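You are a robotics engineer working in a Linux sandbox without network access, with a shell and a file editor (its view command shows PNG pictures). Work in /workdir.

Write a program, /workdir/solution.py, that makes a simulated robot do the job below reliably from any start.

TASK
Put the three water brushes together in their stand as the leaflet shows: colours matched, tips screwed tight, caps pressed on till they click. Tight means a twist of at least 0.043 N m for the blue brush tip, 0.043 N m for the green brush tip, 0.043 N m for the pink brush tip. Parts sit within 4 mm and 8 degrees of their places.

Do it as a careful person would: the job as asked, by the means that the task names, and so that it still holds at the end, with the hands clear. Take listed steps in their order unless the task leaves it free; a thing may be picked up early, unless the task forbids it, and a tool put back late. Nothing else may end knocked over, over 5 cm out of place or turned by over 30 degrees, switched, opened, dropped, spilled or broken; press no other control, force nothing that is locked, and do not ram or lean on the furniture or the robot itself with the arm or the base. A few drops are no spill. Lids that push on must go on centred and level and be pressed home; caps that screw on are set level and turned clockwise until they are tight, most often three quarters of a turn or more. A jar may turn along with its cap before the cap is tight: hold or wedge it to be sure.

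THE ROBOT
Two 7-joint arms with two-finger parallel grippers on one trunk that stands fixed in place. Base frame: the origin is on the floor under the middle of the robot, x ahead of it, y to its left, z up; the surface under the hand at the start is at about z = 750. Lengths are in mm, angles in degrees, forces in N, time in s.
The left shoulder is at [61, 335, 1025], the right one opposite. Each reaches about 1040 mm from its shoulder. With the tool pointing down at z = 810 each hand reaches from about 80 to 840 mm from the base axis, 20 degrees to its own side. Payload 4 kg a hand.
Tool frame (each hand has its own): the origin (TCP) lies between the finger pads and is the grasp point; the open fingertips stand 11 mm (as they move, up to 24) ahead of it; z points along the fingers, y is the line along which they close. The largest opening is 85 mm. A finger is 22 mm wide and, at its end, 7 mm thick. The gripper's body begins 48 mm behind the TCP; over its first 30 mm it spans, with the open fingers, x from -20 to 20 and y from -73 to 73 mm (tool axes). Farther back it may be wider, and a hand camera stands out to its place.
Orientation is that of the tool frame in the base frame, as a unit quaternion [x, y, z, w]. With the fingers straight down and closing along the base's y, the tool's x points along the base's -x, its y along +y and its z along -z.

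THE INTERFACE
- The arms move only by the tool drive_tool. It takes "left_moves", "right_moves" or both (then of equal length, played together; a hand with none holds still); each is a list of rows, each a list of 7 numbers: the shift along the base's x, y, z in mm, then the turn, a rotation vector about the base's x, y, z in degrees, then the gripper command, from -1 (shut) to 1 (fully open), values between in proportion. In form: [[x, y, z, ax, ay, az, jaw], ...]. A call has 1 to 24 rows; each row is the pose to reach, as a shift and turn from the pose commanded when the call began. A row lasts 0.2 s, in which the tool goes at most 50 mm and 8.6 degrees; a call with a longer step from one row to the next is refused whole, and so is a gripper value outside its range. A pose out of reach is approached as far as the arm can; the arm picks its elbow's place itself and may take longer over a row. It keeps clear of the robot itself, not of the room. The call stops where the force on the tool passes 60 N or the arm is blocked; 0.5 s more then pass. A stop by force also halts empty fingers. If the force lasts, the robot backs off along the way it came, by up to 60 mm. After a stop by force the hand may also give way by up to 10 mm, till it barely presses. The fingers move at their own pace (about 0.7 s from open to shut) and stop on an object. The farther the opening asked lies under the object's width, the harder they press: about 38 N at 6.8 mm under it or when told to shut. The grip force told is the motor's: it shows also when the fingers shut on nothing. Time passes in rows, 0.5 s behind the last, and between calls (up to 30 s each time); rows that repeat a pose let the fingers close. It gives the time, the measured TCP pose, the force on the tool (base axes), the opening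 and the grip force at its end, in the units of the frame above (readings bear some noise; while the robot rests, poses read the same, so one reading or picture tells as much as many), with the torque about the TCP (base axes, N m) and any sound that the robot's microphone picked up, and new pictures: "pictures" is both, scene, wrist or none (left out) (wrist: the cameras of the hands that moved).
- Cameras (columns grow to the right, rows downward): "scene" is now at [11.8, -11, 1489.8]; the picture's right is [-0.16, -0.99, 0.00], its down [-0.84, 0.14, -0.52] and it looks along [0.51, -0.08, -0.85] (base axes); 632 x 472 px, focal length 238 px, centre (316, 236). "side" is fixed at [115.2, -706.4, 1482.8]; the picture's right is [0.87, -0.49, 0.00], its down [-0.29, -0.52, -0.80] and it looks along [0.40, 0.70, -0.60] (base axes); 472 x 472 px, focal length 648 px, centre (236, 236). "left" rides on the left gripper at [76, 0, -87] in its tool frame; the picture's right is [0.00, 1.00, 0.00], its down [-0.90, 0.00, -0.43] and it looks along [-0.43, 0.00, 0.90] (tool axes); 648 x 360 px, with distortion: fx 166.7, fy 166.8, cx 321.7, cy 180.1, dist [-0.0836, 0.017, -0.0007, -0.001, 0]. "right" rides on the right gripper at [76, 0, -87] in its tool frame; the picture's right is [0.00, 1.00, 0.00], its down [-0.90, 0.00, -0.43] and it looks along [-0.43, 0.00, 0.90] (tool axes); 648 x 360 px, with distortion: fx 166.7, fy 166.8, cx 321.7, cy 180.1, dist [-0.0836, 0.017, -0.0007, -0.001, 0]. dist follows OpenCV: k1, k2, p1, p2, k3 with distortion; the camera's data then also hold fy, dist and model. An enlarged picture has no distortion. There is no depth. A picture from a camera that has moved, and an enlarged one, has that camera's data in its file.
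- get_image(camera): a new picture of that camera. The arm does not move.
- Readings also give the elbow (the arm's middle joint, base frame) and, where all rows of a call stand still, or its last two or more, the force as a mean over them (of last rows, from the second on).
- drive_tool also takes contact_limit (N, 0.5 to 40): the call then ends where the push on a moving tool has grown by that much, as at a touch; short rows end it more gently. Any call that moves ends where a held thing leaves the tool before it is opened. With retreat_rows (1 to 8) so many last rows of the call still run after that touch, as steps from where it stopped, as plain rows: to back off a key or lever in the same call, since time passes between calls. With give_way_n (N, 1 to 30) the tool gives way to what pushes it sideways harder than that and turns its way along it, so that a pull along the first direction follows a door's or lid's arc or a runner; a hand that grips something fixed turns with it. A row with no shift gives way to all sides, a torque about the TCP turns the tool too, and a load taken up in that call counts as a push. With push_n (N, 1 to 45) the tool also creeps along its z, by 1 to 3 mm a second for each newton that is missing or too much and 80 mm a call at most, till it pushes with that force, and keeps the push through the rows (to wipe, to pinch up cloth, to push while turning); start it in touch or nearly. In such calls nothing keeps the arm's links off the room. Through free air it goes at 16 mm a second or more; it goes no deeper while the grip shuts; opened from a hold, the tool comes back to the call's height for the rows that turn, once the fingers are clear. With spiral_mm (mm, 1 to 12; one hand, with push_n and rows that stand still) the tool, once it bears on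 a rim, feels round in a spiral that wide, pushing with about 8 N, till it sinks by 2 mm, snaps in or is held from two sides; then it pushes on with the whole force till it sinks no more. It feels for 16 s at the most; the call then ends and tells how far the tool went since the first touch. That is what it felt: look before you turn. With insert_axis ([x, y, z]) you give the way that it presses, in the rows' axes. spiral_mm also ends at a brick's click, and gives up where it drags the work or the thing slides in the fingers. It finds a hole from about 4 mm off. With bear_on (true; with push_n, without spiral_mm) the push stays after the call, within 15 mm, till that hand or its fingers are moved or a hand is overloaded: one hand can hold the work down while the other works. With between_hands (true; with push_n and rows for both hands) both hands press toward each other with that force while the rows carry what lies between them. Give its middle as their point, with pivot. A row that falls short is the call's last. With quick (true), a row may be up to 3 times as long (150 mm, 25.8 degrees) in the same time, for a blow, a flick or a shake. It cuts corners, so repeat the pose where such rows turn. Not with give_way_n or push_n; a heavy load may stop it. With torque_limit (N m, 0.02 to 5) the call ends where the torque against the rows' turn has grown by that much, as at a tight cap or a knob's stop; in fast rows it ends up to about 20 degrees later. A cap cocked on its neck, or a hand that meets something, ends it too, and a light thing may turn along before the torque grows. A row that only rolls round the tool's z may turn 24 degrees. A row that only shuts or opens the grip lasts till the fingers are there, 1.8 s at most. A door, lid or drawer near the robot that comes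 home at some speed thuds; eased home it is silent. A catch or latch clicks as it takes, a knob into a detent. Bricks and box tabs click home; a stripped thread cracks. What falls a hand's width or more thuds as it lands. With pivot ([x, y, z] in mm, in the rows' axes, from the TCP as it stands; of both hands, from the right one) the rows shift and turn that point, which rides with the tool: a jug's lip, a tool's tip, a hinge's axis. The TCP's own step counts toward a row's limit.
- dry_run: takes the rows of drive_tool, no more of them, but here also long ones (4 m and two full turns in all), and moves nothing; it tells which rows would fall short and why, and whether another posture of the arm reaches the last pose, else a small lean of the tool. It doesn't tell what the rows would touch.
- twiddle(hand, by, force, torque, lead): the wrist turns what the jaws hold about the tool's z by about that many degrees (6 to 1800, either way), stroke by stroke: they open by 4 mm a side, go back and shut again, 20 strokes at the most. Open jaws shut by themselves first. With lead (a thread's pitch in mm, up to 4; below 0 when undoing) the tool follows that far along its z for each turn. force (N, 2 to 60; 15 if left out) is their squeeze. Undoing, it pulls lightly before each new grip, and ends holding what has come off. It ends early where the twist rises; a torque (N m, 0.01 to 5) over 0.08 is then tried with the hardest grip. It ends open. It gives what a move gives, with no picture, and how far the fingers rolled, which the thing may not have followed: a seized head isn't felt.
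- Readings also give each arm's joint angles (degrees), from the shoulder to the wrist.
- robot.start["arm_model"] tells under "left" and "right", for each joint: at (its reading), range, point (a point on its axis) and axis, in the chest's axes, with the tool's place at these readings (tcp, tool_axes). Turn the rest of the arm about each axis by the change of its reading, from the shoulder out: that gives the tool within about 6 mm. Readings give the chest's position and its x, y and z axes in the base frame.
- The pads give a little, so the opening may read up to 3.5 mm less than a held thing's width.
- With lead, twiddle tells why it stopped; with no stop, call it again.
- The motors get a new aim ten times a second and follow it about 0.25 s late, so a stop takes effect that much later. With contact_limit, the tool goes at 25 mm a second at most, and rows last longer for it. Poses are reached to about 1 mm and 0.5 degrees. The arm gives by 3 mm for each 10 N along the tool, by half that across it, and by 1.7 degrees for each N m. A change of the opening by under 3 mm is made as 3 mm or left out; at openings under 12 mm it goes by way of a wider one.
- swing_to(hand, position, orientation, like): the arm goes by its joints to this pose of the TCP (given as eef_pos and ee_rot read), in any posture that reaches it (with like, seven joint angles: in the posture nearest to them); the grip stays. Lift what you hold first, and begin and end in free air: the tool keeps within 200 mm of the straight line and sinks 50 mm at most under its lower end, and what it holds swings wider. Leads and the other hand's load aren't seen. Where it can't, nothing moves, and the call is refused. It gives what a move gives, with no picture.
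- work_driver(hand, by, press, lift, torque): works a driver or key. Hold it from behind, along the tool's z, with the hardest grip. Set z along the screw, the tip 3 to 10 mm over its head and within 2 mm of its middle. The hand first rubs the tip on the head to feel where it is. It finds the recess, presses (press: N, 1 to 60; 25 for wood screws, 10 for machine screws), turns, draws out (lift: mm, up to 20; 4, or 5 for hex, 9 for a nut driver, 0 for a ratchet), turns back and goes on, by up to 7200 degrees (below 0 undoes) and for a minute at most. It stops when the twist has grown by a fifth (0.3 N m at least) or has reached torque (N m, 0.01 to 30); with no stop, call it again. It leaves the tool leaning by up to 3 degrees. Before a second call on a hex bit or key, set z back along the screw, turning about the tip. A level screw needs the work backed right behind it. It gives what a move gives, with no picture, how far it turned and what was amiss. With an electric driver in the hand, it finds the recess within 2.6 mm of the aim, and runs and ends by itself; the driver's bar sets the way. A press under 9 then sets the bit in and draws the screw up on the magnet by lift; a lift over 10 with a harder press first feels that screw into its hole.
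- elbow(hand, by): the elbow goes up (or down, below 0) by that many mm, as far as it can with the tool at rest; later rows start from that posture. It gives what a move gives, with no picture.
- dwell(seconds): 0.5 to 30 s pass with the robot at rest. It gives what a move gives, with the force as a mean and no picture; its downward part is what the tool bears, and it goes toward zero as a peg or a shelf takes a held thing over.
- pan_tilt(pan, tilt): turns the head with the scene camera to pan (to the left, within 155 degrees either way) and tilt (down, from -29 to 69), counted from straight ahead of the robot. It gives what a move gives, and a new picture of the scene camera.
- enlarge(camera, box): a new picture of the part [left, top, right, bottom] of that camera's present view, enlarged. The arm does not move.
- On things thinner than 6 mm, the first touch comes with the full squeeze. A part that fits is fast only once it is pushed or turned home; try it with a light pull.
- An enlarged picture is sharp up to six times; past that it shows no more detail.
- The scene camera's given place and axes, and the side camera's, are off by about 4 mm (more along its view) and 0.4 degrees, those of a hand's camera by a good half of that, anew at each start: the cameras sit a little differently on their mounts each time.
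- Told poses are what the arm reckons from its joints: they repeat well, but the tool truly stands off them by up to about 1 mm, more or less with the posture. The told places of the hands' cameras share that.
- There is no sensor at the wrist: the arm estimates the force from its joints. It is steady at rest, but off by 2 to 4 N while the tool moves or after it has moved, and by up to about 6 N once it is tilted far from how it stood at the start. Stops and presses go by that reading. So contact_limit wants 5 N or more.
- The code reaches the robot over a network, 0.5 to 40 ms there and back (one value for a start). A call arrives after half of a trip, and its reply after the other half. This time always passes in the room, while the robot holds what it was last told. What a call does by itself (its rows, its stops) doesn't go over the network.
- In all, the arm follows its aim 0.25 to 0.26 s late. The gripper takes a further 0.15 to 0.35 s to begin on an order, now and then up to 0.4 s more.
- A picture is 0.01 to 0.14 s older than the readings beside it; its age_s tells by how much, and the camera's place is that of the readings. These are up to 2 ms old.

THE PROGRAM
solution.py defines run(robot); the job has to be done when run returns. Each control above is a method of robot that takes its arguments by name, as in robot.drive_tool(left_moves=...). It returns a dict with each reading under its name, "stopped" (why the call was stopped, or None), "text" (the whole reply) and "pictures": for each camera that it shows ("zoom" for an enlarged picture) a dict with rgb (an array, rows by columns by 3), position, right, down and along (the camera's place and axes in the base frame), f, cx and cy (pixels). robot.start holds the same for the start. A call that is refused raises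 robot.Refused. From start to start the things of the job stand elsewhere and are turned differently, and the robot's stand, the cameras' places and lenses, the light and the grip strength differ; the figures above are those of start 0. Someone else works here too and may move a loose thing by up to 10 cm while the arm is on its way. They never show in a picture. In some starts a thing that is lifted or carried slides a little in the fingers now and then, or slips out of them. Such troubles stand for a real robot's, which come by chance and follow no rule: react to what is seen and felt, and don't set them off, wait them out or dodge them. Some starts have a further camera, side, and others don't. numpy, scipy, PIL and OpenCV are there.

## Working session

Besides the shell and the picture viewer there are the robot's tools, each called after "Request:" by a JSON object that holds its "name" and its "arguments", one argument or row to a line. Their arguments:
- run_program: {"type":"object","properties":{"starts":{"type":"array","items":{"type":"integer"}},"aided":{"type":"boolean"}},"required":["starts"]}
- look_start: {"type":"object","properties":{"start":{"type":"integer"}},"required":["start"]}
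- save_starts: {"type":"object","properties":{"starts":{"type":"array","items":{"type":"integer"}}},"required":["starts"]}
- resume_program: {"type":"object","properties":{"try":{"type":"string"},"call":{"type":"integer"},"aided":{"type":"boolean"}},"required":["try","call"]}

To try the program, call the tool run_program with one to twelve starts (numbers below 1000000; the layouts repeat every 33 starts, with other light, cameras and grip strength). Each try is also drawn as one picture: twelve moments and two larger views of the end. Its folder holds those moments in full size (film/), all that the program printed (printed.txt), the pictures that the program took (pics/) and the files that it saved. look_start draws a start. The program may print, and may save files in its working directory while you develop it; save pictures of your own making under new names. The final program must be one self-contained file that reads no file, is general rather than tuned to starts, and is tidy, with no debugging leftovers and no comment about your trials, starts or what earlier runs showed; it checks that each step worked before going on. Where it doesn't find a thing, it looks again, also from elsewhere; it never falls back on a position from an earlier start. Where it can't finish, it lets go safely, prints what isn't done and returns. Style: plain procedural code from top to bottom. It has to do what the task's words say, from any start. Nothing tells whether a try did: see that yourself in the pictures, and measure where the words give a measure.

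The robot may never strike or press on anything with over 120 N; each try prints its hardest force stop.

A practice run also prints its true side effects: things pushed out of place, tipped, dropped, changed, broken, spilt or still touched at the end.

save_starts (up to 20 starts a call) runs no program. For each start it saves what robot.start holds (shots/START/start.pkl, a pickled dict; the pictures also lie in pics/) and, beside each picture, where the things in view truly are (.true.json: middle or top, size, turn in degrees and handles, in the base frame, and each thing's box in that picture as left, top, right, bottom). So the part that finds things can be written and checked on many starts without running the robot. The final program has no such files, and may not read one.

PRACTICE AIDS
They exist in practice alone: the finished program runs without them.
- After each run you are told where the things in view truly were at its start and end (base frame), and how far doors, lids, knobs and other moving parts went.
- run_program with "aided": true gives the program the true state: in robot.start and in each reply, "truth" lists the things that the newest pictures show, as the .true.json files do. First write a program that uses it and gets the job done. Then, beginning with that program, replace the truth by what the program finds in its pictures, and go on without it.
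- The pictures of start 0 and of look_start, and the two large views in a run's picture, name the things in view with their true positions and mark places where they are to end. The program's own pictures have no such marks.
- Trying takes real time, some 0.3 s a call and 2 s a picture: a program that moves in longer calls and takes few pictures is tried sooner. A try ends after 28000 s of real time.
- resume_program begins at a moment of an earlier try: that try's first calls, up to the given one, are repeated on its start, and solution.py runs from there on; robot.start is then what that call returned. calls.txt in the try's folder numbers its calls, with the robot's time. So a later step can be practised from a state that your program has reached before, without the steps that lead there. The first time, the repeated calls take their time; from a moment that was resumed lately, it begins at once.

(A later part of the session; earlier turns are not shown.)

```bash
cd /workdir && cat dev/src/80_work.py
```

```text
# ---------------------------------------------------------------- taking and letting go

SQUEEZE = 4.0


def holds(job, hand, width):
    return -SQUEEZE + 1.0 < job["now"][hand + "_width"] - width < 3.0


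def note_grip(job, hand, part):
    p, R = tool_pose(job, hand)
    part["grip_p"], part["grip_R"] = (part["p"] - p) @ R, R.T @ part["R"]


def second_look(job, part, plan, picture):
    """Takes the planned hand to over a loose part and measures the part from there; returns the job as seen there."""
    hand, kind = plan["hand"], part["kind"]
    park(job, OTHER[hand])
    set_jaw(job, hand, plan["opening"])
    travel(job, hand, plan["q"])
    pictures = [look(job, hand, [part["p"], upper_end(part)], 22)]
    if not check_stand(job, pictures):
        raise Setback("the stand has been moved")
    first = part["match"]
    second = best_guess(job | {"parts": all_but(job, [part])}, [part.copy()], pictures, 4.0, 3)["match"]
    local = fit_around(job, part, trusted([picture], 1.0) + pictures)
    if second < 0.8 * LEAST_MATCH[kind] or part["match"] < 0.85 * min(first, second):
        raise Setback("the %s has moved" % name_of(part))
    return local


def take(job, part, plan, picture):
    """Picks a part up as planned."""
    hand = plan["hand"]
    grip = revised_grip(second_look(job, part, plan, picture), part, plan)
    job["fumbled"].append(((grip or plan)["p"], (grip or plan)["R"]))
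    if grip is None:
        raise Setback("the fingers have no room at the %s" % name_of(part))
    if grip["opening"] != plan["opening"]:
        set_jaw(job, hand, grip["opening"])
    go(job, hand, grip["near"] + 30 * UP, grip["R"])
    go(job, hand, grip["near"], step=5, contact_limit=10)
    down = unit(grip["p"] - grip["near"])
    drive(job, hand, grip["p"] + (grip["bite"] < 3) * down, step=1.5, contact_limit=6)
    if (grip["p"] - tool_pose(job, hand)[0]) @ down > max(grip["bite"] - 2, 1.5):
        raise Setback("the fingers met something over the %s" % name_of(part))
    part["width"] = grip["width"]
    set_jaw(job, hand, part["width"] - SQUEEZE)
    if not holds(job, hand, part["width"]) or job["now"][hand + "_grip_force"] < 1.5:
        raise Setback("the fingers missed the %s" % name_of(part))
    note_grip(job, hand, part)
    axis = part["grip_R"][:, 2]
    part["grip_R"] = frame(axis * [1, 0, 1], np.cross(EY, axis))
    part["grip_p"] = part["grip_p"] * [1, 0, 1]
    part["state"], job["held"][hand] = "held", part
    go(job, hand, job["aim"][hand][0] + 8 * UP, step=4)
    go(job, hand, job["aim"][hand][0] + HOVER * UP)
    job["fumbled"].pop()
    return hand


def carry(job, hand, goal):
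    """Takes what a hand holds to over a goal."""
    part = job["held"][hand]
    park(job, OTHER[hand])
    q, cost = placings(job, hand, part, part, goal, -1.0)
    if not len(q):
        raise Setback("the %s can't be set down as it is held" % name_of(part))
    travel(job, hand, *q[np.argsort(cost + 0.4 * effort(joints(job, hand), q))[:5]])
    if not holds(job, hand, part["width"]):
        raise Setback("the %s slipped out of the fingers" % name_of(part))


def let_go(job, hand, rise, state="loose", brush=None):
    part = job["held"].pop(hand)
    part["state"], part["brush"] = state, brush
    set_jaw(job, hand, WIDTHS[part["kind"]] + LETTING_GO)
    go(job, hand, job["aim"][hand][0] + rise * UP, step=15)


def lay_aside(job, hand):
    """Lays what a hand holds on a free place of the board."""
    goal = goal_aside(job, job["held"][hand], (0, 12, -12))
    carry(job, hand, goal)
    drive(job, hand, job["aim"][hand][0] - (goal["rise"] + 3) * UP, step=3, contact_limit=6)
    let_go(job, hand, goal["rise"])


def shove(job, part, plan, picture):
    """Rolls or pushes a part to a roomier place as planned, and looks for it there."""
    hand, planned = plan["hand"], middle(part)
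    job["shoved"].append((planned, plan["shift"], plan["R"]))
    second_look(job, part, plan, picture)
    set_jaw(job, hand, 0.0)
    p = plan["p"] + (middle(part) - planned) * [1, 1, 0]
    go(job, hand, p + 20 * plan["out"], plan["R"], step=8, contact_limit=10)
    drive(job, hand, p - 3 * plan["rolls"] * plan["out"], step=2, contact_limit=6)
    if (tool_pose(job, hand)[0] - p) @ plan["out"] > 4 + 2 * plan["rolls"]:
        raise Setback("the fingers met something at the %s" % name_of(part))
    if plan["rolls"]:
        drive(job, hand, job["aim"][hand][0] + plan["stroke"], step=2.5, push_n=7, insert_axis=(-plan["out"]).tolist())
        job["aim"][hand] = tool_pose(job, hand)
        drive(job, hand, job["aim"][hand][0] + 12 * plan["out"], step=3)
    else:
        drive(job, hand, p + plan["stroke"], step=4, contact_limit=8)
        drive(job, hand, job["aim"][hand][0] - 3 * unit(plan["stroke"]))
    drive(job, hand, job["aim"][hand][0] + HOVER * UP, step=10)
    job["parts"] = all_but(job, [part])
    search_around(job, middle(part) + plan["shift"] / 2, 50 + norm(plan["shift"]) / 2)


def fumbles_at(job, part):
    """How often the fingers have failed to lift a part from where it lies."""
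    return sum(norm(p - middle(part)) < 30 + length(part) / 2 for p, _ in job["fumbled"])


def shoves_at(job, part):
    """How often a part has been shoved at the place where it still lies."""
    return sum(norm(p - middle(part)) < 12 for p, _, _ in job["shoved"])


def move_aside(job, part, picture, or_neighbour=True):
    """Lifts a part out of a tight place, or else shoves it out, or else moves its nearest neighbour.

    A shallow grip, or one on a tip's cone, is tried only where there is no other way or shoving has not helped.
    """
    goal, fumbles = goal_aside(job, part), fumbles_at(job, part)
    grip = plan_pick(job, part, goal, MAKESHIFT)
    if grip is None or grip["shallow"] or fumbles > 1:
        gaps = [(clearance(axis_points(part), 0, part_solids(one)), i) for i, one in enumerate(loose(job)) if one is not part]
        gap, nearest = min(gaps, default=(80, None))
        if part["kind"] == "tip" and (grip is None or fumbles % 2):
            grip = plan_pick(job, part, goal, BY_THE_CONE) or grip
        in_vain = grip is not None and shoves_at(job, part) > fumbles + 1
        plan = None if in_vain or gap < 25 and or_neighbour else plan_shove(job, part)
        if plan is not None:
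            return shove(job, part, plan, picture)
        if gap < 50 and or_neighbour and not in_vain:
            neighbour = loose(job)[nearest]
            return move_aside(job, neighbour, examine(job, neighbour), False)
    if grip is None:
        raise Setback("the fingers can't get at the %s" % name_of(part))
    lay_aside(job, take(job, part, grip, picture))


# ---------------------------------------------------------------- setting parts on

SEATED_WITHIN = {"barrel": 4.0, "tip": 1.9, "cap": 5.0}
SETTING_FORCE = {"barrel": 8.0, "tip": 5.0, "cap": 6.0}


def brush_leeway(job, brush, pictures):
    """A brush may lean a little in its socket; a fit begins with it upright, under the place where its top was seen."""
    barrel = placed(job, "barrel", brush)
    foot, R = barrel["p"], upright(barrel["R"][:, 2])
    under = np.r_[upper_end(barrel)[:2], job["stand"]["p"][2] - SOCKET_DEPTH]
    for part in in_stand(job, brush):
        part["p"], part["R"] = under + R @ (part["p"] - foot), R @ part["R"]
    return leeway(in_stand(job, brush), pictures, barrel["p"] + 15 * UP, np.eye(3), [1.2, 1.2, 0.6], [0.8, 0.8, 1.5])


def watch(job, hand, brush, witness=False):
    """Pictures of a held part and its seat, by the hand's camera, the head's, and that of a witnessing other hand."""
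    part = job["held"][hand]
    p, _, entry = seat(job, part["kind"], brush)
    points = [part["p"], upper_end(part), p + entry * UP, p + (entry - 40 * (part["kind"] != "barrel")) * UP]
    pictures = [look(job, name, points, 45 if part["kind"] == "barrel" else 22) for name in [hand, "scene"] + witness * [OTHER[hand]]]
    return pictures[:2] + trusted(pictures[2:], 1.5)


def head_sees(job, part):
    eye = job["cameras"]["scene"]["p"]
    return shares_in_sight([eye], axis_points(part), robot_balls(job, eye))[0] > 0


def bring_witness(job, hand):
    """Takes the other hand to where its camera sees from the side what this one holds; tells whether it got there."""
    part, side = job["held"][hand], tool_pose(job, hand)[1][:, 1]
    p, R, rays, cost = viewing_poses(job, part["p"], 280, (40, 60), range(0, 360, 30), part)
    seen = shares_in_sight(p + R @ HAND_CAMERA, axis_points(part), robot_balls(job, job["cameras"]["scene"]["p"]))
    cost = cost + 150 * (1 - seen) + 150 * (1 - np.abs(rays @ side))
    with contextlib.suppress(Setback):
        travel(job, OTHER[hand], best_posture(job, OTHER[hand], p, R, np.where(seen > 0, cost, 999), 45))
        return True
    return False


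def held_leeway(job, hand, part, pictures):
    at, axes = tool_pose(job, hand)
    return leeway([part], pictures, at + 18 * axes[:, 2], axes, [1.2, 0.4, 1.2], [1.5, 3, 1.5])


def follow_slide(job, hand, pictures, target):
    """Looks along its own axis for a held part that may have slid in the fingers."""
    part = job["held"][hand]
    others, slides = job | {"parts": all_but(job, [part])}, np.arange(-5, 30, 5)
    guesses = [part | {"p": part["p"] - slide * part["R"][:, 2]} for slide in slides]
    scores = [likelihood(others, [held_leeway(job, hand, guess, pictures), target], 4.0) for guess in guesses]
    part.update(guesses[np.argmax(scores - 0.003 * np.abs(slides))])


def measure(job, hand, brush, pictures, earlier=(), reach=3.0):
    """Learns from pictures how a part sits in the fingers and where its seat is; tells whether that is in sight."""
    part = job["held"][hand]
    if part["kind"] == "barrel":
        target = fixture_leeway(job, job["stand"], [*earlier, *pictures], 1.5, 0.5)
    else:
        target = brush_leeway(job, brush, [*earlier, *pictures])
    if not earlier:
        follow_slide(job, hand, pictures, target)
    found = fit(job, [held_leeway(job, hand, part, pictures), target], reach)["found"]
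    if part["match"] < 0.6:
        if earlier:
            follow_slide(job, hand, pictures, target)
        found = fit(job, [held_leeway(job, hand, part, pictures), target], 6.0, 8, 2.5)["found"]
    note_grip(job, hand, part)
    if part["match"] < 0.3:
        raise Setback("the %s is not seen in the fingers" % name_of(part))
    base = target["things"][0]
    in_sight = points_in_sight(base, found) > 15
    if in_sight and base["match"] < 0.25:
        raise Setback("the %s is not where it was" % name_of(base))
    return in_sight


def pose_over(job, hand, brush, height):
    """The tool pose that has the held part upright, and square if it's a barrel, so high over its seat."""
    part = job["held"][hand]
    p, R, _ = seat(job, part["kind"], brush)
    swing = upright(part["R"][:, 2])
    if part["kind"] == "barrel":
        swing = turn(UP, (bearing(R[:, 0]) - bearing(swing @ part["R"][:, 0]) + 45) % 90 - 45) @ swing
    axes = swing @ tool_pose(job, hand)[1]
    return p + height * UP - axes @ part["grip_p"], axes


def step_aside(job, hand):
    """Moves the hand sideways and back where there is room, so that its camera sees past the fingers."""
    arm, (p, R) = job["arm"][hand], job["aim"][hand]
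    side, back = unit(R[:, 1] * [1, 1, 0]), -unit(R[:, 2] * [1, 1, 0])
    places = np.array([p + way * far * side + 0.6 * far * back + 5 * UP for far in (55, 35) for way in (1, -1)])
    q, reached = follow(arm, np.tile(joints(job, hand), (4, 1)), places, np.tile(R, (4, 1, 1)))
    for place, posture in zip(places[reached], q[reached]):
        if free_room(job, hand, between(joints(job, hand), posture, 6)[1:], tool_balls(job, hand)).min() > 4:
            return go(job, hand, place)


def set_on(job, hand, brush):
    """Sets what a hand holds on its brush, or into its socket, and lets go of it."""
    part = job["held"][hand]
    kind, witness = part["kind"], False
    for _ in range(3):
        goal = goal_on(job, kind, brush)
        carry(job, hand, goal)
        step_aside(job, hand)
        earlier = watch(job, hand, brush)
        if check_stand(job, earlier[:1]):
            break
    else:
        raise Setback("the stand does not stay in its place")
    measure(job, hand, brush, earlier, reach=5.0)
    go(job, hand, *pose_over(job, hand, brush, goal["rise"]))
    for attempt, nudge in enumerate([0 * EX, 0 * EX, 1.8 * EX, -1.8 * EX, 1.8 * EY, -1.8 * EY]):
        go(job, hand, *pose_over(job, hand, brush, goal["entry"] + 7), step=8)
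        if not witness and (attempt == 1 or not attempt and not head_sees(job, part)):
            witness = bring_witness(job, hand)
        if not measure(job, hand, brush, watch(job, hand, brush, witness), earlier):
            raise Setback("the place of the %s is out of sight" % name_of(part))
        p, R = pose_over(job, hand, brush, goal["entry"] + 4)
        go(job, hand, p + nudge, R, step=2)
        drive(job, hand, p + nudge - (goal["entry"] + 7) * UP, step=1.5 if kind == "tip" else 3,
              contact_limit=SETTING_FORCE[kind] + attempt)
        measure(job, hand, brush, watch(job, hand, brush, witness), earlier)
        if (part["p"] - seat(job, kind, brush)[0])[2] < SEATED_WITHIN[kind]:
            park(job, OTHER[hand])
            part["p"], part["R"], _ = seat(job, kind, brush)
            return let_go(job, hand, goal["rise"], "set", brush)
    job["misfits"][hand, name_of(part)] += 1
    raise Setback("the %s does not go into its place" % name_of(part))


# ---------------------------------------------------------------- making parts fast

TIGHT, THREAD_PITCH = 0.08, 1.0
FAR_LEAN, HALF_STROKE = 30.0, 35.0


def check_brush(job, hand, brush, least=0.3):
    """Measures a brush in a hand's camera and the head's, and checks that its last part is on it."""
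    parts = sorted(in_stand(job, brush), key=lambda part: KINDS.index(part["kind"]))
    pictures = [look(job, name, [parts[0]["p"] + 40 * UP, upper_end(parts[-1])], 25) for name in (hand, "scene")]
    fit(job, [brush_leeway(job, brush, pictures)], 4.0)
    if parts[-1]["match"] < least:
        job["parts"] = all_but(job, parts[-1:])
        raise Setback("the %s is not in its place" % name_of(parts[-1]))


def look_on_brush(job, kind, brush):
    """Looks whether a part whose place isn't known sits on its brush, and if so counts it as set."""
    hand = bring_camera(job, seat(job, "barrel", brush)[0] + 90 * UP, 190)
    check_stand(job)
    p, R, _ = seat(job, kind, brush)
    job["parts"].append(thing(kind, p, R, None if kind == "cap" else brush, "set", brush))
    with contextlib.suppress(Setback):
        check_brush(job, hand, brush, 0.55)


def ways_down(job, p, rise, opening, lean):
    """Ways (cost, hand, posture) to come straight down to p; a hand that leans must be able to turn round the vertical there."""
    R, ways = frame(np.tile(-UP, (24, 1)), heading(np.arange(24) * 15.0)) @ turn(EY, lean), []
    balls = hand_balls(opening)
    for hand in HANDS:
        arm = job["arm"][hand]
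        which, q, cost = approaches(job, hand, np.tile(p, (24, 1)), R, rise * UP, opening)
        for angle in (HALF_STROKE, -HALF_STROKE) if lean and len(q) else ():
            turned, reached = follow(arm, q, p, turn(UP, angle) @ R[which], 8)
            reached &= free_room(job, hand, turned, balls[balls[:, 2] < -60], alone=True) > 4
            cost = np.where(reached, np.maximum(cost, awkwardness(arm, turned)), np.inf)
        cost = cost + 0.5 * effort(joints(job, hand), q)
        ways += [(total, hand, one) for total, one in zip(cost, q) if np.isfinite(total)]
    return ways


def come_from_above(job, brush, height, opening):
    """Brings a hand's fingertips straight down to so high over a barrel's lower end; returns the hand.

    The hand leans only where the brush stands too far off for an upright one.
    """
    barrel = placed(job, "barrel", brush)
    p = barrel["p"] + (height + FINGER_END) * UP
    rise = clear_height(job) + 10 + FINGER_END - p[2]
    ways = ways_down(job, p, rise, opening, 0.0) or ways_down(job, p, rise, opening, FAR_LEAN)
    if not ways:
        raise Setback("no hand can get over the %s brush" % brush)
    ways.sort(key=lambda way: way[0])
    hand = ways[0][1]
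    park(job, OTHER[hand])
    set_jaw(job, hand, opening)
    travel(job, hand, *[q for _, whose, q in ways if whose == hand][:5])
    if not check_stand(job, [look(job, hand, job["stand"]["p"], 100)]):
        raise Setback("the stand has been moved")
    check_brush(job, hand, brush)
    p = barrel["p"] + height * barrel["R"][:, 2] + FINGER_END * UP
    go(job, hand, p + rise * UP)
    drive(job, hand, p, step=4, contact_limit=8)
    if tool_pose(job, hand)[0][2] > p[2] + 3:
        raise Setback("the fingers met something over the %s brush" % brush)
    return hand


def withdraw(job, hand):
    """Takes an empty hand straight up, clear of all that stands in the stand."""
    p = job["aim"][hand][0]
    drive(job, hand, p + max(clear_height(job) + 5 + FINGER_END - p[2], 10) * UP, step=15)


def screw_by_wrist(job, hand, brush):
    """Screws a tip on with an upright hand till it withstands the twist that makes it tight."""
    for _ in range(8):
        reply = note(job, job["robot"].twiddle(hand=hand, by=1260, force=15, torque=TIGHT, lead=THREAD_PITCH))
        job["aim"][hand], job["jaw"][hand] = tool_pose(job, hand), jaw_for(WIDTHS["tip"] + LETTING_GO)
        job["turned"][brush] += reply["fingers rolled"]
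        if "torque" in (reply["stopped"] or "") and abs(reply["fingers rolled"]) < 40:
            break
    else:
        raise Setback("the tip does not get tight")
    if job["turned"][brush] < 270:
        raise Setback("the tip sticks before it is screwed down")
    withdraw(job, hand)


def thread_left(job, hand, brush):
    """How far a tip is seen to stand over its barrel's collar."""
    fit_fixtures(job, [job["stand"]], [look(job, hand, job["stand"]["p"], 110)], 3, 0, 5)
    barrel, tip = placed(job, "barrel", brush).copy(), placed(job, "tip", brush).copy()
    others = job | {"parts": all_but(job, in_stand(job, brush))}
    pictures = [look(job, name, [tip["p"] - 30 * UP, upper_end(tip)], 20) for name in (hand, "scene")]
    fit(others, [leeway([barrel, tip], pictures, barrel["p"], np.eye(3), [1.2, 1.2, 0.6], [0.8, 0.8, 1.5])], 4.0)
    fit(others, [leeway([one], pictures, tip["p"], barrel["R"], [0.1, 0.1, 2], [0, 0, 0]) for one in (tip, barrel)], 3.0, 4, 1.0)
    return (tip["p"] - barrel["p"]) @ barrel["R"][:, 2] - SEATS["tip"] + THREAD_TRAVEL


def screw_by_arm(job, hand, brush):
    """Screws a tip on with strokes of a leaning hand, down its whole thread and on till the pads slip on it.

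    The friction of the moving arm hides the twist, so it is the tip's height that is checked.
    """
    p, R = job["aim"][hand]
    enough = max(job["turned"][brush], 360 * THREAD_TRAVEL / THREAD_PITCH) + 4 * HALF_STROKE
    while job["turned"][brush] <= enough:
        go(job, hand, p, turn(UP, HALF_STROKE) @ R)
        set_jaw(job, hand, WIDTHS["tip"] - SQUEEZE)
        if not holds(job, hand, WIDTHS["tip"]):
            raise Setback("the fingers missed the tip")
        go(job, hand, p, turn(UP, -HALF_STROKE) @ R)
        set_jaw(job, hand, WIDTHS["tip"] + LETTING_GO)
        job["turned"][brush] += 2 * HALF_STROKE
    go(job, hand, p, R)
    withdraw(job, hand)
    go(job, hand, job["aim"][hand][0] - 140 * unit(R[:, 2] * [1, 1, 0]))
    if thread_left(job, hand, brush) > 1.0:
        raise Setback("the tip is not screwed down yet")


def screw_tight(job, brush):
    barrel, tip = placed(job, "barrel", brush), placed(job, "tip", brush)
    hand = come_from_above(job, brush, SEATS["tip"] + 1.6, WIDTHS["tip"] + LETTING_GO)
    if angle_between(tool_pose(job, hand)[1][:, 2], -UP) < FAR_LEAN / 2:
        screw_by_wrist(job, hand, brush)
    else:
        screw_by_arm(job, hand, brush)
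    tip["p"] = barrel["p"] + (SEATS["tip"] - THREAD_TRAVEL) * barrel["R"][:, 2]
    check_brush(job, hand, brush)


def has_clicked(job, brush):
    if "snap" in job["heard"]:
        job["clicked"].add(brush)
    return brush in job["clicked"]


def press_home(job, brush):
    cap = placed(job, "cap", brush)
    has_clicked(job, brush)
    hand = come_from_above(job, brush, SEATS["cap"] + length(cap) + 6, 0.0)
    drive(job, hand, job["aim"][hand][0] - 12 * UP, step=1.5, contact_limit=6)
    for force in (18, 28, 38, 45):
        if not has_clicked(job, brush):
            note(job, job["robot"].drive_tool(**{hand + "_moves": [[0, 0, 0, 0, 0, 0, -1]] * 8}, push_n=force,
                                              insert_axis=[0, 0, -1]))
    job["aim"][hand] = tool_pose(job, hand)
    withdraw(job, hand)
    if not has_clicked(job, brush):
        raise Setback("the cap of the %s brush did not click" % brush)
    check_brush(job, hand, brush)
```

```bash
cd /workdir && cat dev/src/90_main.py dev/src/60_survey.py
```

```text
# ---------------------------------------------------------------- the job

TRIES = 8


def get_clear(job, hand):
    """Takes a hand up from where a step has left it; an empty one opens a little first."""
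    part = job["held"].get(hand)
    if part is not None and not holds(job, hand, part["width"]):
        job["parts"] = all_but(job, [job["held"].pop(hand)])
    if hand not in job["held"] and 3 < job["now"][hand + "_width"] < 20:
        set_jaw(job, hand, job["now"][hand + "_width"] + LETTING_GO)
    if job["stand"] is not None and tool_pose(job, hand)[0][2] < clear_height(job) + 50:
        drive(job, hand, job["aim"][hand][0] + 60 * UP, step=10)


def put_down(job, hand):
    """Lowers what a hand holds till it rests on whatever is under it, and lets go."""
    p = job["aim"][hand][0]
    drive(job, hand, np.r_[p[:2], job["table_z"]], step=5, contact_limit=6)
    let_go(job, hand, HOVER)


def recover(job):
    """After a setback: takes the hands up and clear, and lays down what they still hold."""
    note(job, job["robot"].dwell(seconds=1.0))
    for hand in HANDS:
        for lay_down in (lay_aside, lay_aside, put_down):
            with contextlib.suppress(*job["faults"]):
                get_clear(job, hand)
                if hand in job["held"]:
                    lay_down(job, hand)
                break


def attempt(job, what, step, *arguments):
    """Does a step and tells whether it worked; if not, says why and brings the robot to a safe state."""
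    try:
        step(job, *arguments)
    except job["faults"] as setback:
        print("%s: %s." % (what, setback))
        recover(job)
        return False
    return True


def make_reachable(job, part):
    """Moves a tip or cap if the hands could no longer get at it once the barrels stand beside it."""
    picture, later = examine(job, part), finished_job(job, part["kind"])
    goal = goal_on(later, part["kind"], part["colour"] or "green")
    if plan_pick(later, part, goal, enough=150) is None:
        move_aside(job, part, picture)
    else:
        part["reachable"] = True


def clear_the_way(job):
    for _ in range(TRIES):
        stand = box(job["stand"]["p"], job["stand"]["R"], STAND_HALF)
        close = [part for part in loose(job) if part["kind"] != "barrel" and not part.get("reachable")
                 and distance(middle(part), stand) < 75]
        if close:
            attempt(job, "Clearing the way", make_reachable, close[job["random"].integers(len(close))])


def fetch(job, kind, brush):
    """Gets a part for a brush into a hand, with a grip that is good for setting it on; returns the hand."""
    for _ in range(4):
        if loose_part(job, kind, brush) is None:
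            survey(job, kind, brush)
        part = loose_part(job, kind, brush)
        picture = examine(job, part)
        plan = plan_pick(job, part, goal_on(job, kind, brush))
        if plan is not None and fumbles_at(job, part) != 3:
            return take(job, part, plan, picture)
        move_aside(job, part, picture)
    raise Setback("no good grip was found")


def do_step(job, kind, brush, again):
    """Sets a part on its brush and makes it fast."""
    job["heard"] = ""
    if again and placed(job, kind, brush) is None and (kind, None if kind == "cap" else brush) in missing(job):
        look_on_brush(job, kind, brush)
    if placed(job, kind, brush) is None:
        hand = fetch(job, kind, brush)
        set_on(job, hand, brush)
        if kind == "barrel":
            check_brush(job, hand, brush)
    if kind == "tip":
        screw_tight(job, brush)
    if kind == "cap":
        press_home(job, brush)
    placed(job, kind, brush)["state"] = "done"


def is_done(job, kind, brush):
    part = placed(job, kind, brush)
    return part is not None and part["state"] == "done"


def next_step(job, tries):
    """The first step of the leaflet that is still open and can be tried, or None."""
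    def urgency(brush):
        part = loose_part(job, kind, brush)
        return tries[kind, brush] // 2, 999 if part is None else norm(middle(part) - job["stand"]["p"])

    for i, kind in enumerate(KINDS):
        due = [brush for brush in ("green", "blue", "pink") if not is_done(job, kind, brush)
               and all(is_done(job, earlier, brush) for earlier in KINDS[:i]) and tries[kind, brush] < TRIES]
        if due:
            return kind, min(due, key=urgency)
    return None


def run(robot):
    job, tries = begin(robot), collections.Counter()
    if any(attempt(job, "Looking the work over", first_survey) for _ in range(3)):
        clear_the_way(job)
        while (step := next_step(job, tries)) is not None:
            attempt(job, "The %s of the %s brush" % step, do_step, *step, tries[step] > 0)
            tries[step] += 1
    for hand in HANDS:
        attempt(job, "Taking the %s hand away" % hand, park, hand)
    left = ["%s of the %s brush" % (kind, brush) for kind in KINDS for brush in COLOURS if not is_done(job, kind, brush)]
    print("Not done: %s." % ", ".join(left) if left else "All three brushes are together.")


# ---------------------------------------------------------------- looking about

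VIEWPOINTS = ((200, 0), (90, 220), (90, -220), (290, 200), (290, -200), (60, 0), (300, 0), (200, 380), (200, -380))


def begin(robot):
    job = {"robot": robot, "now": {}, "heard": "", "held": {}, "parked": {}, "cameras": {},
           "table_z": TABLE_HEIGHT, "board": None, "stand": None, "parts": [], "mistaken": [], "fumbled": [],
           "shoved": [], "misfits": collections.Counter(), "turned": collections.Counter(), "clicked": set(),
           "random": np.random.default_rng(0), "faults": (Setback, ValueError, robot.Refused)}
    note(job, robot.start)
    job["arm"] = {hand: learn_arm(robot.start, hand) for hand in HANDS}
    job["aim"] = {hand: tool_pose(job, hand) for hand in HANDS}
    job["jaw"] = {hand: 1.0 for hand in HANDS}
    for name in HANDS + ("scene",):
        learn_camera(job, name, robot.start["pictures"][name])
    return job


def trusted(pictures, doubt=0.01):
    """The pictures, with another doubt (mm) about their camera's place."""
    return [picture | {"doubt": doubt} for picture in pictures]


def calibrate(job, hand):
    """Learns how far a hand's camera stands off its told place, from where it sees the open pads."""
    p, R = tool_pose(job, hand)
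    pictures = trusted([look(job, hand, p + side * (FULL_OPENING / 2 + 3) * R[:, 1], 24) for side in (1, -1)])
    pads = thing("pads", p, R)
    fit(job, [leeway([pads], pictures, p, R, [3, 3, 3], [0.2, 0.2, 0.2])], 6)
    if pads["match"] > 0.55:
        job["cameras"][hand]["error"] += (p - pads["p"]) @ camera_now(job, hand)[1]
    return pads["match"] > 0.55


def turn_head(job, point):
    camera = job["cameras"]["scene"]
    ray = point - camera["p"]
    reply = note(job, job["robot"].pan_tilt(pan=float(bearing(ray)), tilt=float(min(angle_between(ray, UP) - 90, 68))))
    camera["p"], camera["R"] = camera_pose(reply["pictures"]["scene"])
    return as_picture(job, "scene", reply["pictures"]["scene"])


def on_board(job, x, y):
    return job["board"]["p"] + job["board"]["R"] @ [x, y, 0]


def work_area(job):
    return np.array([on_board(job, x, y) for x in (-TABLE_RIM, 450) for y in (-420, 420)])


def around(job, point, half):
    return point + corners([-half, -half, 0], [half, half, 0]) @ job["board"]["R"].T


def nearer_first(job, point):
    """The hands, in the order of their fitness for work at a point."""
    out = {hand: joint_travel(joints(job, hand), job["parked"][hand]) > 8 for hand in HANDS}
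    return sorted(HANDS, key=lambda hand: norm(point - job["arm"][hand]["points"][1]) - 80 * out[hand])


def viewing_poses(job, point, far, leans, ways, part):
    """Tool poses whose camera looks down on a point from far mm or more: (p, R, the lines of sight, costs)."""
    choices = combinations(leans, ways, range(0, 360, 45), (0, 18), (0, 45, 100))
    lean, way, spin, pitch, more = choices[:, (choices[0] > 0) | (choices[1] == 0)]
    rays = np.sin(np.radians(lean))[:, None] * heading(way) - np.cos(np.radians(lean))[:, None] * UP
    R = frame(rays, heading(spin)) @ turn(EY, pitch)
    sight = clearance(point - np.arange(40, 160, 20)[:, None] * rays[:, None], 0, standing_solids(job, part))
    cost = 1.2 * lean + 0.6 * more + 4 * np.maximum(20 - sight, 0) + job["random"].uniform(0, 15, len(R))
    return point - (far + more)[:, None] * rays - R @ HAND_CAMERA, R, rays, cost


def bring_camera(job, point, far, part=None):
    """Takes a hand's camera to where it looks down on a point from about far mm; returns that hand."""
    p, R, _, cost = viewing_poses(job, point, far, (0, 15, 30), range(0, 360, 60), part)
    for hand in nearer_first(job, point):
        with contextlib.suppress(Setback):
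            park(job, OTHER[hand])
            travel(job, hand, best_posture(job, hand, p, R, cost))
            return hand
    raise Setback("no hand's camera can be brought over a place")


def find_board(job):
    for pan in (0, 45, -45, 90, -90):
        job["board"] = spot_board(job, turn_head(job, 480 * heading(pan) + job["table_z"] * UP))
        if job["board"] is not None:
            turn_head(job, work_area(job).mean(0))
            pictures = look_over(job, "scene", work_area(job), 4.5)
            if fit_fixtures(job, [job["board"]], trusted(pictures), 10, 0, 12) > 0.25:
                return pictures
    raise Setback("the board was not found")


def find_stand(job, pictures):
    """Finds the stand anew, wherever it is now; what is in it has gone along."""
    pose, stand = spot_stand(job, pictures), job["stand"]
    if pose is None:
        return False
    if stand is None:
        stand = job["stand"] = thing("stand", *pose)
    R = pose[1] @ stand["R"].T
    for one in in_stand(job) + [stand]:
        one["p"], one["R"] = pose[0] + R @ (one["p"] - stand["p"]), R @ one["R"]
    return fit_fixtures(job, [stand], trusted(pictures), 5, 0, 4) > 0.3


def stand_stays(job, pictures):
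    """Whether the stand's dots and barrels, as far as they are in sight, show their colours where they should."""
    stand, alike = job["stand"], []
    for picture in pictures:
        marks = [(stand["p"] + stand["R"] @ (SOCKETS[name] + DOT_OFFSET), name) for name in COLOURS]
        marks += [(middle(part) + 12 * UP + 16 * unit(picture["p"] - middle(part) - 12 * UP), part["colour"])
                  for part in in_stand(job) if part["kind"] == "barrel"]
        points = np.array([point for point, _ in marks])
        pixels, depth = project(picture, points)
        shown = in_picture(picture, pixels, 6) & (depth > 30) & ~hidden(picture, points, known_things(job))
        colours = colours_at(picture["rgb"], pixels[None])[0]
        alike += [likeness(colours[i], marks[i][1]) > 0.25 for i in np.flatnonzero(shown)]
    return len(alike) < 2 or 2 * sum(alike) >= len(alike)


def check_stand(job, pictures=()):
    """Finds the stand anew if it isn't seen in its place; tells whether it is, so that the work can go straight on."""
    if stand_stays(job, [*pictures, look(job, "scene", job["stand"]["p"], 125)]):
        return True
    if not find_stand(job, [look(job, "scene", job["stand"]["p"], 220)]):
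        for hand in HANDS:
            park(job, hand)
        if not find_stand(job, look_over(job, "scene", work_area(job), 4.5)):
            hand = bring_camera(job, on_board(job, 200, 0), 300)
            if not find_stand(job, look_over(job, hand, around(job, on_board(job, 160, 0), 220), 2.6)):
                raise Setback("the stand was not found")
    return False


def missing(job):
    """Kind and colour of each part whose place isn't known."""
    wanted = [(kind, colour) for kind in ("barrel", "tip") for colour in COLOURS] + 3 * [("cap", None)]
    for part in job["parts"]:
        wanted.remove((part["kind"], part["colour"]))
    return wanted


def add_parts(job, pictures, area):
    for kind, colour in dict.fromkeys(missing(job)):
        for part in spot_parts(job, pictures, kind, colour, 8 if kind == "cap" else 2, area):
            doubts = sum(name == name_of(part) and norm(point - middle(part)) < 25 for name, point in job["mistaken"])
            if (kind, colour) in missing(job) and not overlaps(job, part) and part["match"] > LEAST_MATCH[kind] + 0.1 * doubts:
                job["parts"].append(part)


def first_survey(job):
    """Finds the board and the stand, learns where the head's camera truly is, and spots the parts."""
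    job["board"], job["stand"], job["parts"] = None, None, []
    for hand in HANDS:
        done = calibrate(job, hand)
        park(job, hand)
        if not done:
            calibrate(job, hand)
    far = find_board(job)
    find_stand(job, far)
    hand = bring_camera(job, on_board(job, 200, 0), 300)
    near = look_over(job, hand, np.array([on_board(job, x, y) for x in (-20, LEAFLET_FOOT) for y in (-260, 260)]), 2.6)
    fit_fixtures(job, [job["board"]], trusted(near), 10, 4, 14)
    if not find_stand(job, near):
        raise Setback("the stand was not found")
    fit_fixtures(job, [job["board"], job["stand"]], trusted(near), 2, 1, 2)
    job["table_z"] = job["board"]["p"][2] - BOARD_THICKNESS
    doubted = trusted(far, 8.0)
    fixtures = [fixture_leeway(job, one, doubted, 0, 0) for one in (job["board"], job["stand"])]
    shift = fit(job, fixtures, 14)["shifts"][viewpoint(far[0])]
    job["cameras"]["scene"]["error"] += shift @ job["cameras"]["scene"]["R"]
    add_parts(job, [picture | {"p": picture["p"] + shift} for picture in far], work_area(job))
    add_parts(job, near, work_area(job))


def loose_part(job, kind, brush):
    """Of the known loose parts that a brush can use, the one nearest to the stand; or None."""
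    parts = [part for part in loose(job) if part["kind"] == kind and part["colour"] in (None, brush)]
    return min(parts, key=lambda part: norm(middle(part) - job["stand"]["p"]), default=None)


def search_around(job, point, half):
    """Looks down on a place with a hand's camera, for the parts whose places aren't known."""
    hand = bring_camera(job, point, 120 + 0.75 * half)
    add_parts(job, look_over(job, hand, around(job, point, half), 2.6), around(job, point, half))


def survey(job, kind, brush):
    """Looks for all loose parts anew, from one viewpoint after another, till it has one that a brush can use."""
    for hand in HANDS:
        park(job, hand)
    job["parts"] = all_but(job, loose(job))
    check_stand(job)
    add_parts(job, look_over(job, "scene", work_area(job), 4.5), work_area(job))
    places = [(on_board(job, x, y), 190) for x, y in VIEWPOINTS]
    places.insert(3, (job["stand"]["p"] + 6 * UP, 110))
    for point, half in places:
        if loose_part(job, kind, brush) is None:
            with contextlib.suppress(Setback):
                search_around(job, point, half)
    if loose_part(job, kind, brush) is None:
        job["mistaken"] = []
        raise Setback("it was not found")


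def fit_around(job, part, pictures):
    """Fits a loose part and its neighbours, finding anew those that have moved; returns the job as it is seen there."""
    near, board = [one for one in loose(job) if norm(middle(one) - middle(part)) < 110], job["board"].copy()
    groups = [lying_leeway(one, pictures, 3.0) for one in near] + [fixture_leeway(job, board, pictures, 0.7, 0.3)]
    found = fit(job | {"board": board}, groups, 3.0)["found"]
    moved = [one for one in near if one is not part and one["match"] < 0.15 and points_in_sight(one, found) > 40]
    if moved:
        job["parts"] = all_but(job, moved)
        add_parts(job, pictures[-1:], around(job, middle(part), 70))
    return job | {"board": board}


def examine(job, part):
    """Takes a close look at a loose part, to learn just how it lies; returns the picture."""
    kind, colour = part["kind"], part["colour"]
    hand = bring_camera(job, middle(part), 150, part)
    pictures = [look(job, hand, [part["p"], upper_end(part)], 40)]
    check_stand(job, pictures)
    centre, axis = part["p"] + BODY_MIDDLES[kind] * part["R"][:, 2], unit(part["R"][:, 2] * [1, 1, 0] + 1e-6)
    job["parts"] = all_but(job, [part])
    guesses = [guess for slide in ((0, 6, -6) if kind == "cap" else (0,))
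               for guess in lying(job, kind, colour, pictures[0]["p"], centre + slide * axis, axis)]
    guesses += spot_parts(job, pictures, kind, colour, 1, around(job, centre, BODY_MIDDLES[kind] + 10))
    best = best_guess(job, [part.copy()] + guesses, pictures, 4.0, 6)
    if best["match"] < LEAST_MATCH[kind]:
        job["mistaken"].append((name_of(part), middle(part)))
        raise Setback("the %s is not where it was seen" % name_of(part))
    part.update(best)
    job["parts"].append(part)
    add_parts(job, pictures, around(job, centre, 60))
    fit_around(job, part, pictures)
    return pictures[0]
```

```bash
cd /workdir && grep -n "c2[0-9][0-9]" runs/049_start242/log.txt | cut -c1-220 | tail -22; ls runs/049_start242 runs/049_start242/pics | tail -30; grep -n "def fit" -A60 dev/src/40_see.py | head -130
```

```text
59: 304.6 c206   check blue ['0.78', '0.72'] err[-0.3  0.7 -0.4] tilt 0/0
60: 310.0 c209  twiddle 930.0 6 None [661.6, 101.4, 886.5] 19.6
61: 381.6 c210  twiddle 159.0 3 the twist at the wrist rose to the torque asked for [661.3, 101.4, 886.4] 19.6
62: 407.3 c211  twiddle 2.0 2 the twist at the wrist rose to the torque asked for [661.8, 101.5, 886.4] 20.0
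63: 420.0 c214   check blue ['0.78', '0.71'] err[-0.3  1.2  0.4] tilt 0/0
64: 420.0 c214  DONE tip blue
65: 424.8 c219  examine pink tip 0.81 err[-1.1  1.   0.8] tilt 99/101
66: 424.8 c219  plan pink tip right t30 r0 f1 s9 b5.0 o13 105
67: 441.1 c227  Traceback (most recent call last):
217_zoom.json
217_zoom.png
221_zoom.json
221_zoom.png
222_zoom.json
222_zoom.png
225_zoom.json
225_zoom.png
226_zoom.json
226_zoom.png
235_zoom.json
235_zoom.png
236_zoom.json
236_zoom.png
237_zoom.json
237_zoom.png
238_zoom.json
238_zoom.png
247_zoom.json
247_zoom.png
248_zoom.json
248_zoom.png
252_zoom.json
252_zoom.png
253_zoom.json
253_zoom.png
261_zoom.json
261_zoom.png
262_zoom.json
262_zoom.png
316:def fit(job, groups, reach=4.0, restarts=0, spread=0.4):
317-    """Fits the groups to their pictures, from afar and from near, and from more starts of the first group.
318-
319-    Each thing gets its "match". The result's "shifts" tell how far each viewpoint seems to be off.
320-    """
321-    things, random, results = [one for group in groups for one in group["things"]], np.random.default_rng(0), []
322-    for n, far in enumerate([reach, reach / 3] + restarts * [reach / 2]):
323-        for group in groups:
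324-            move_group(group, spread * random.normal(size=6) * (n > 1 and group is groups[0]))
325-        result = settle(job, groups, far)
326-        result["matches"] = [match_of(one, result["found"]) for one in things]
327-        results.append(result)
328-    best = max(results, key=lambda result: sum(result["matches"]) - 0.002 * np.sum(np.square(result["amounts"])))
329-    for group, amounts in zip(groups, best["amounts"]):
330-        move_group(group, amounts)
331-    for one, match in zip(things, best["matches"]):
332-        one["match"] = match
333-    return best
```

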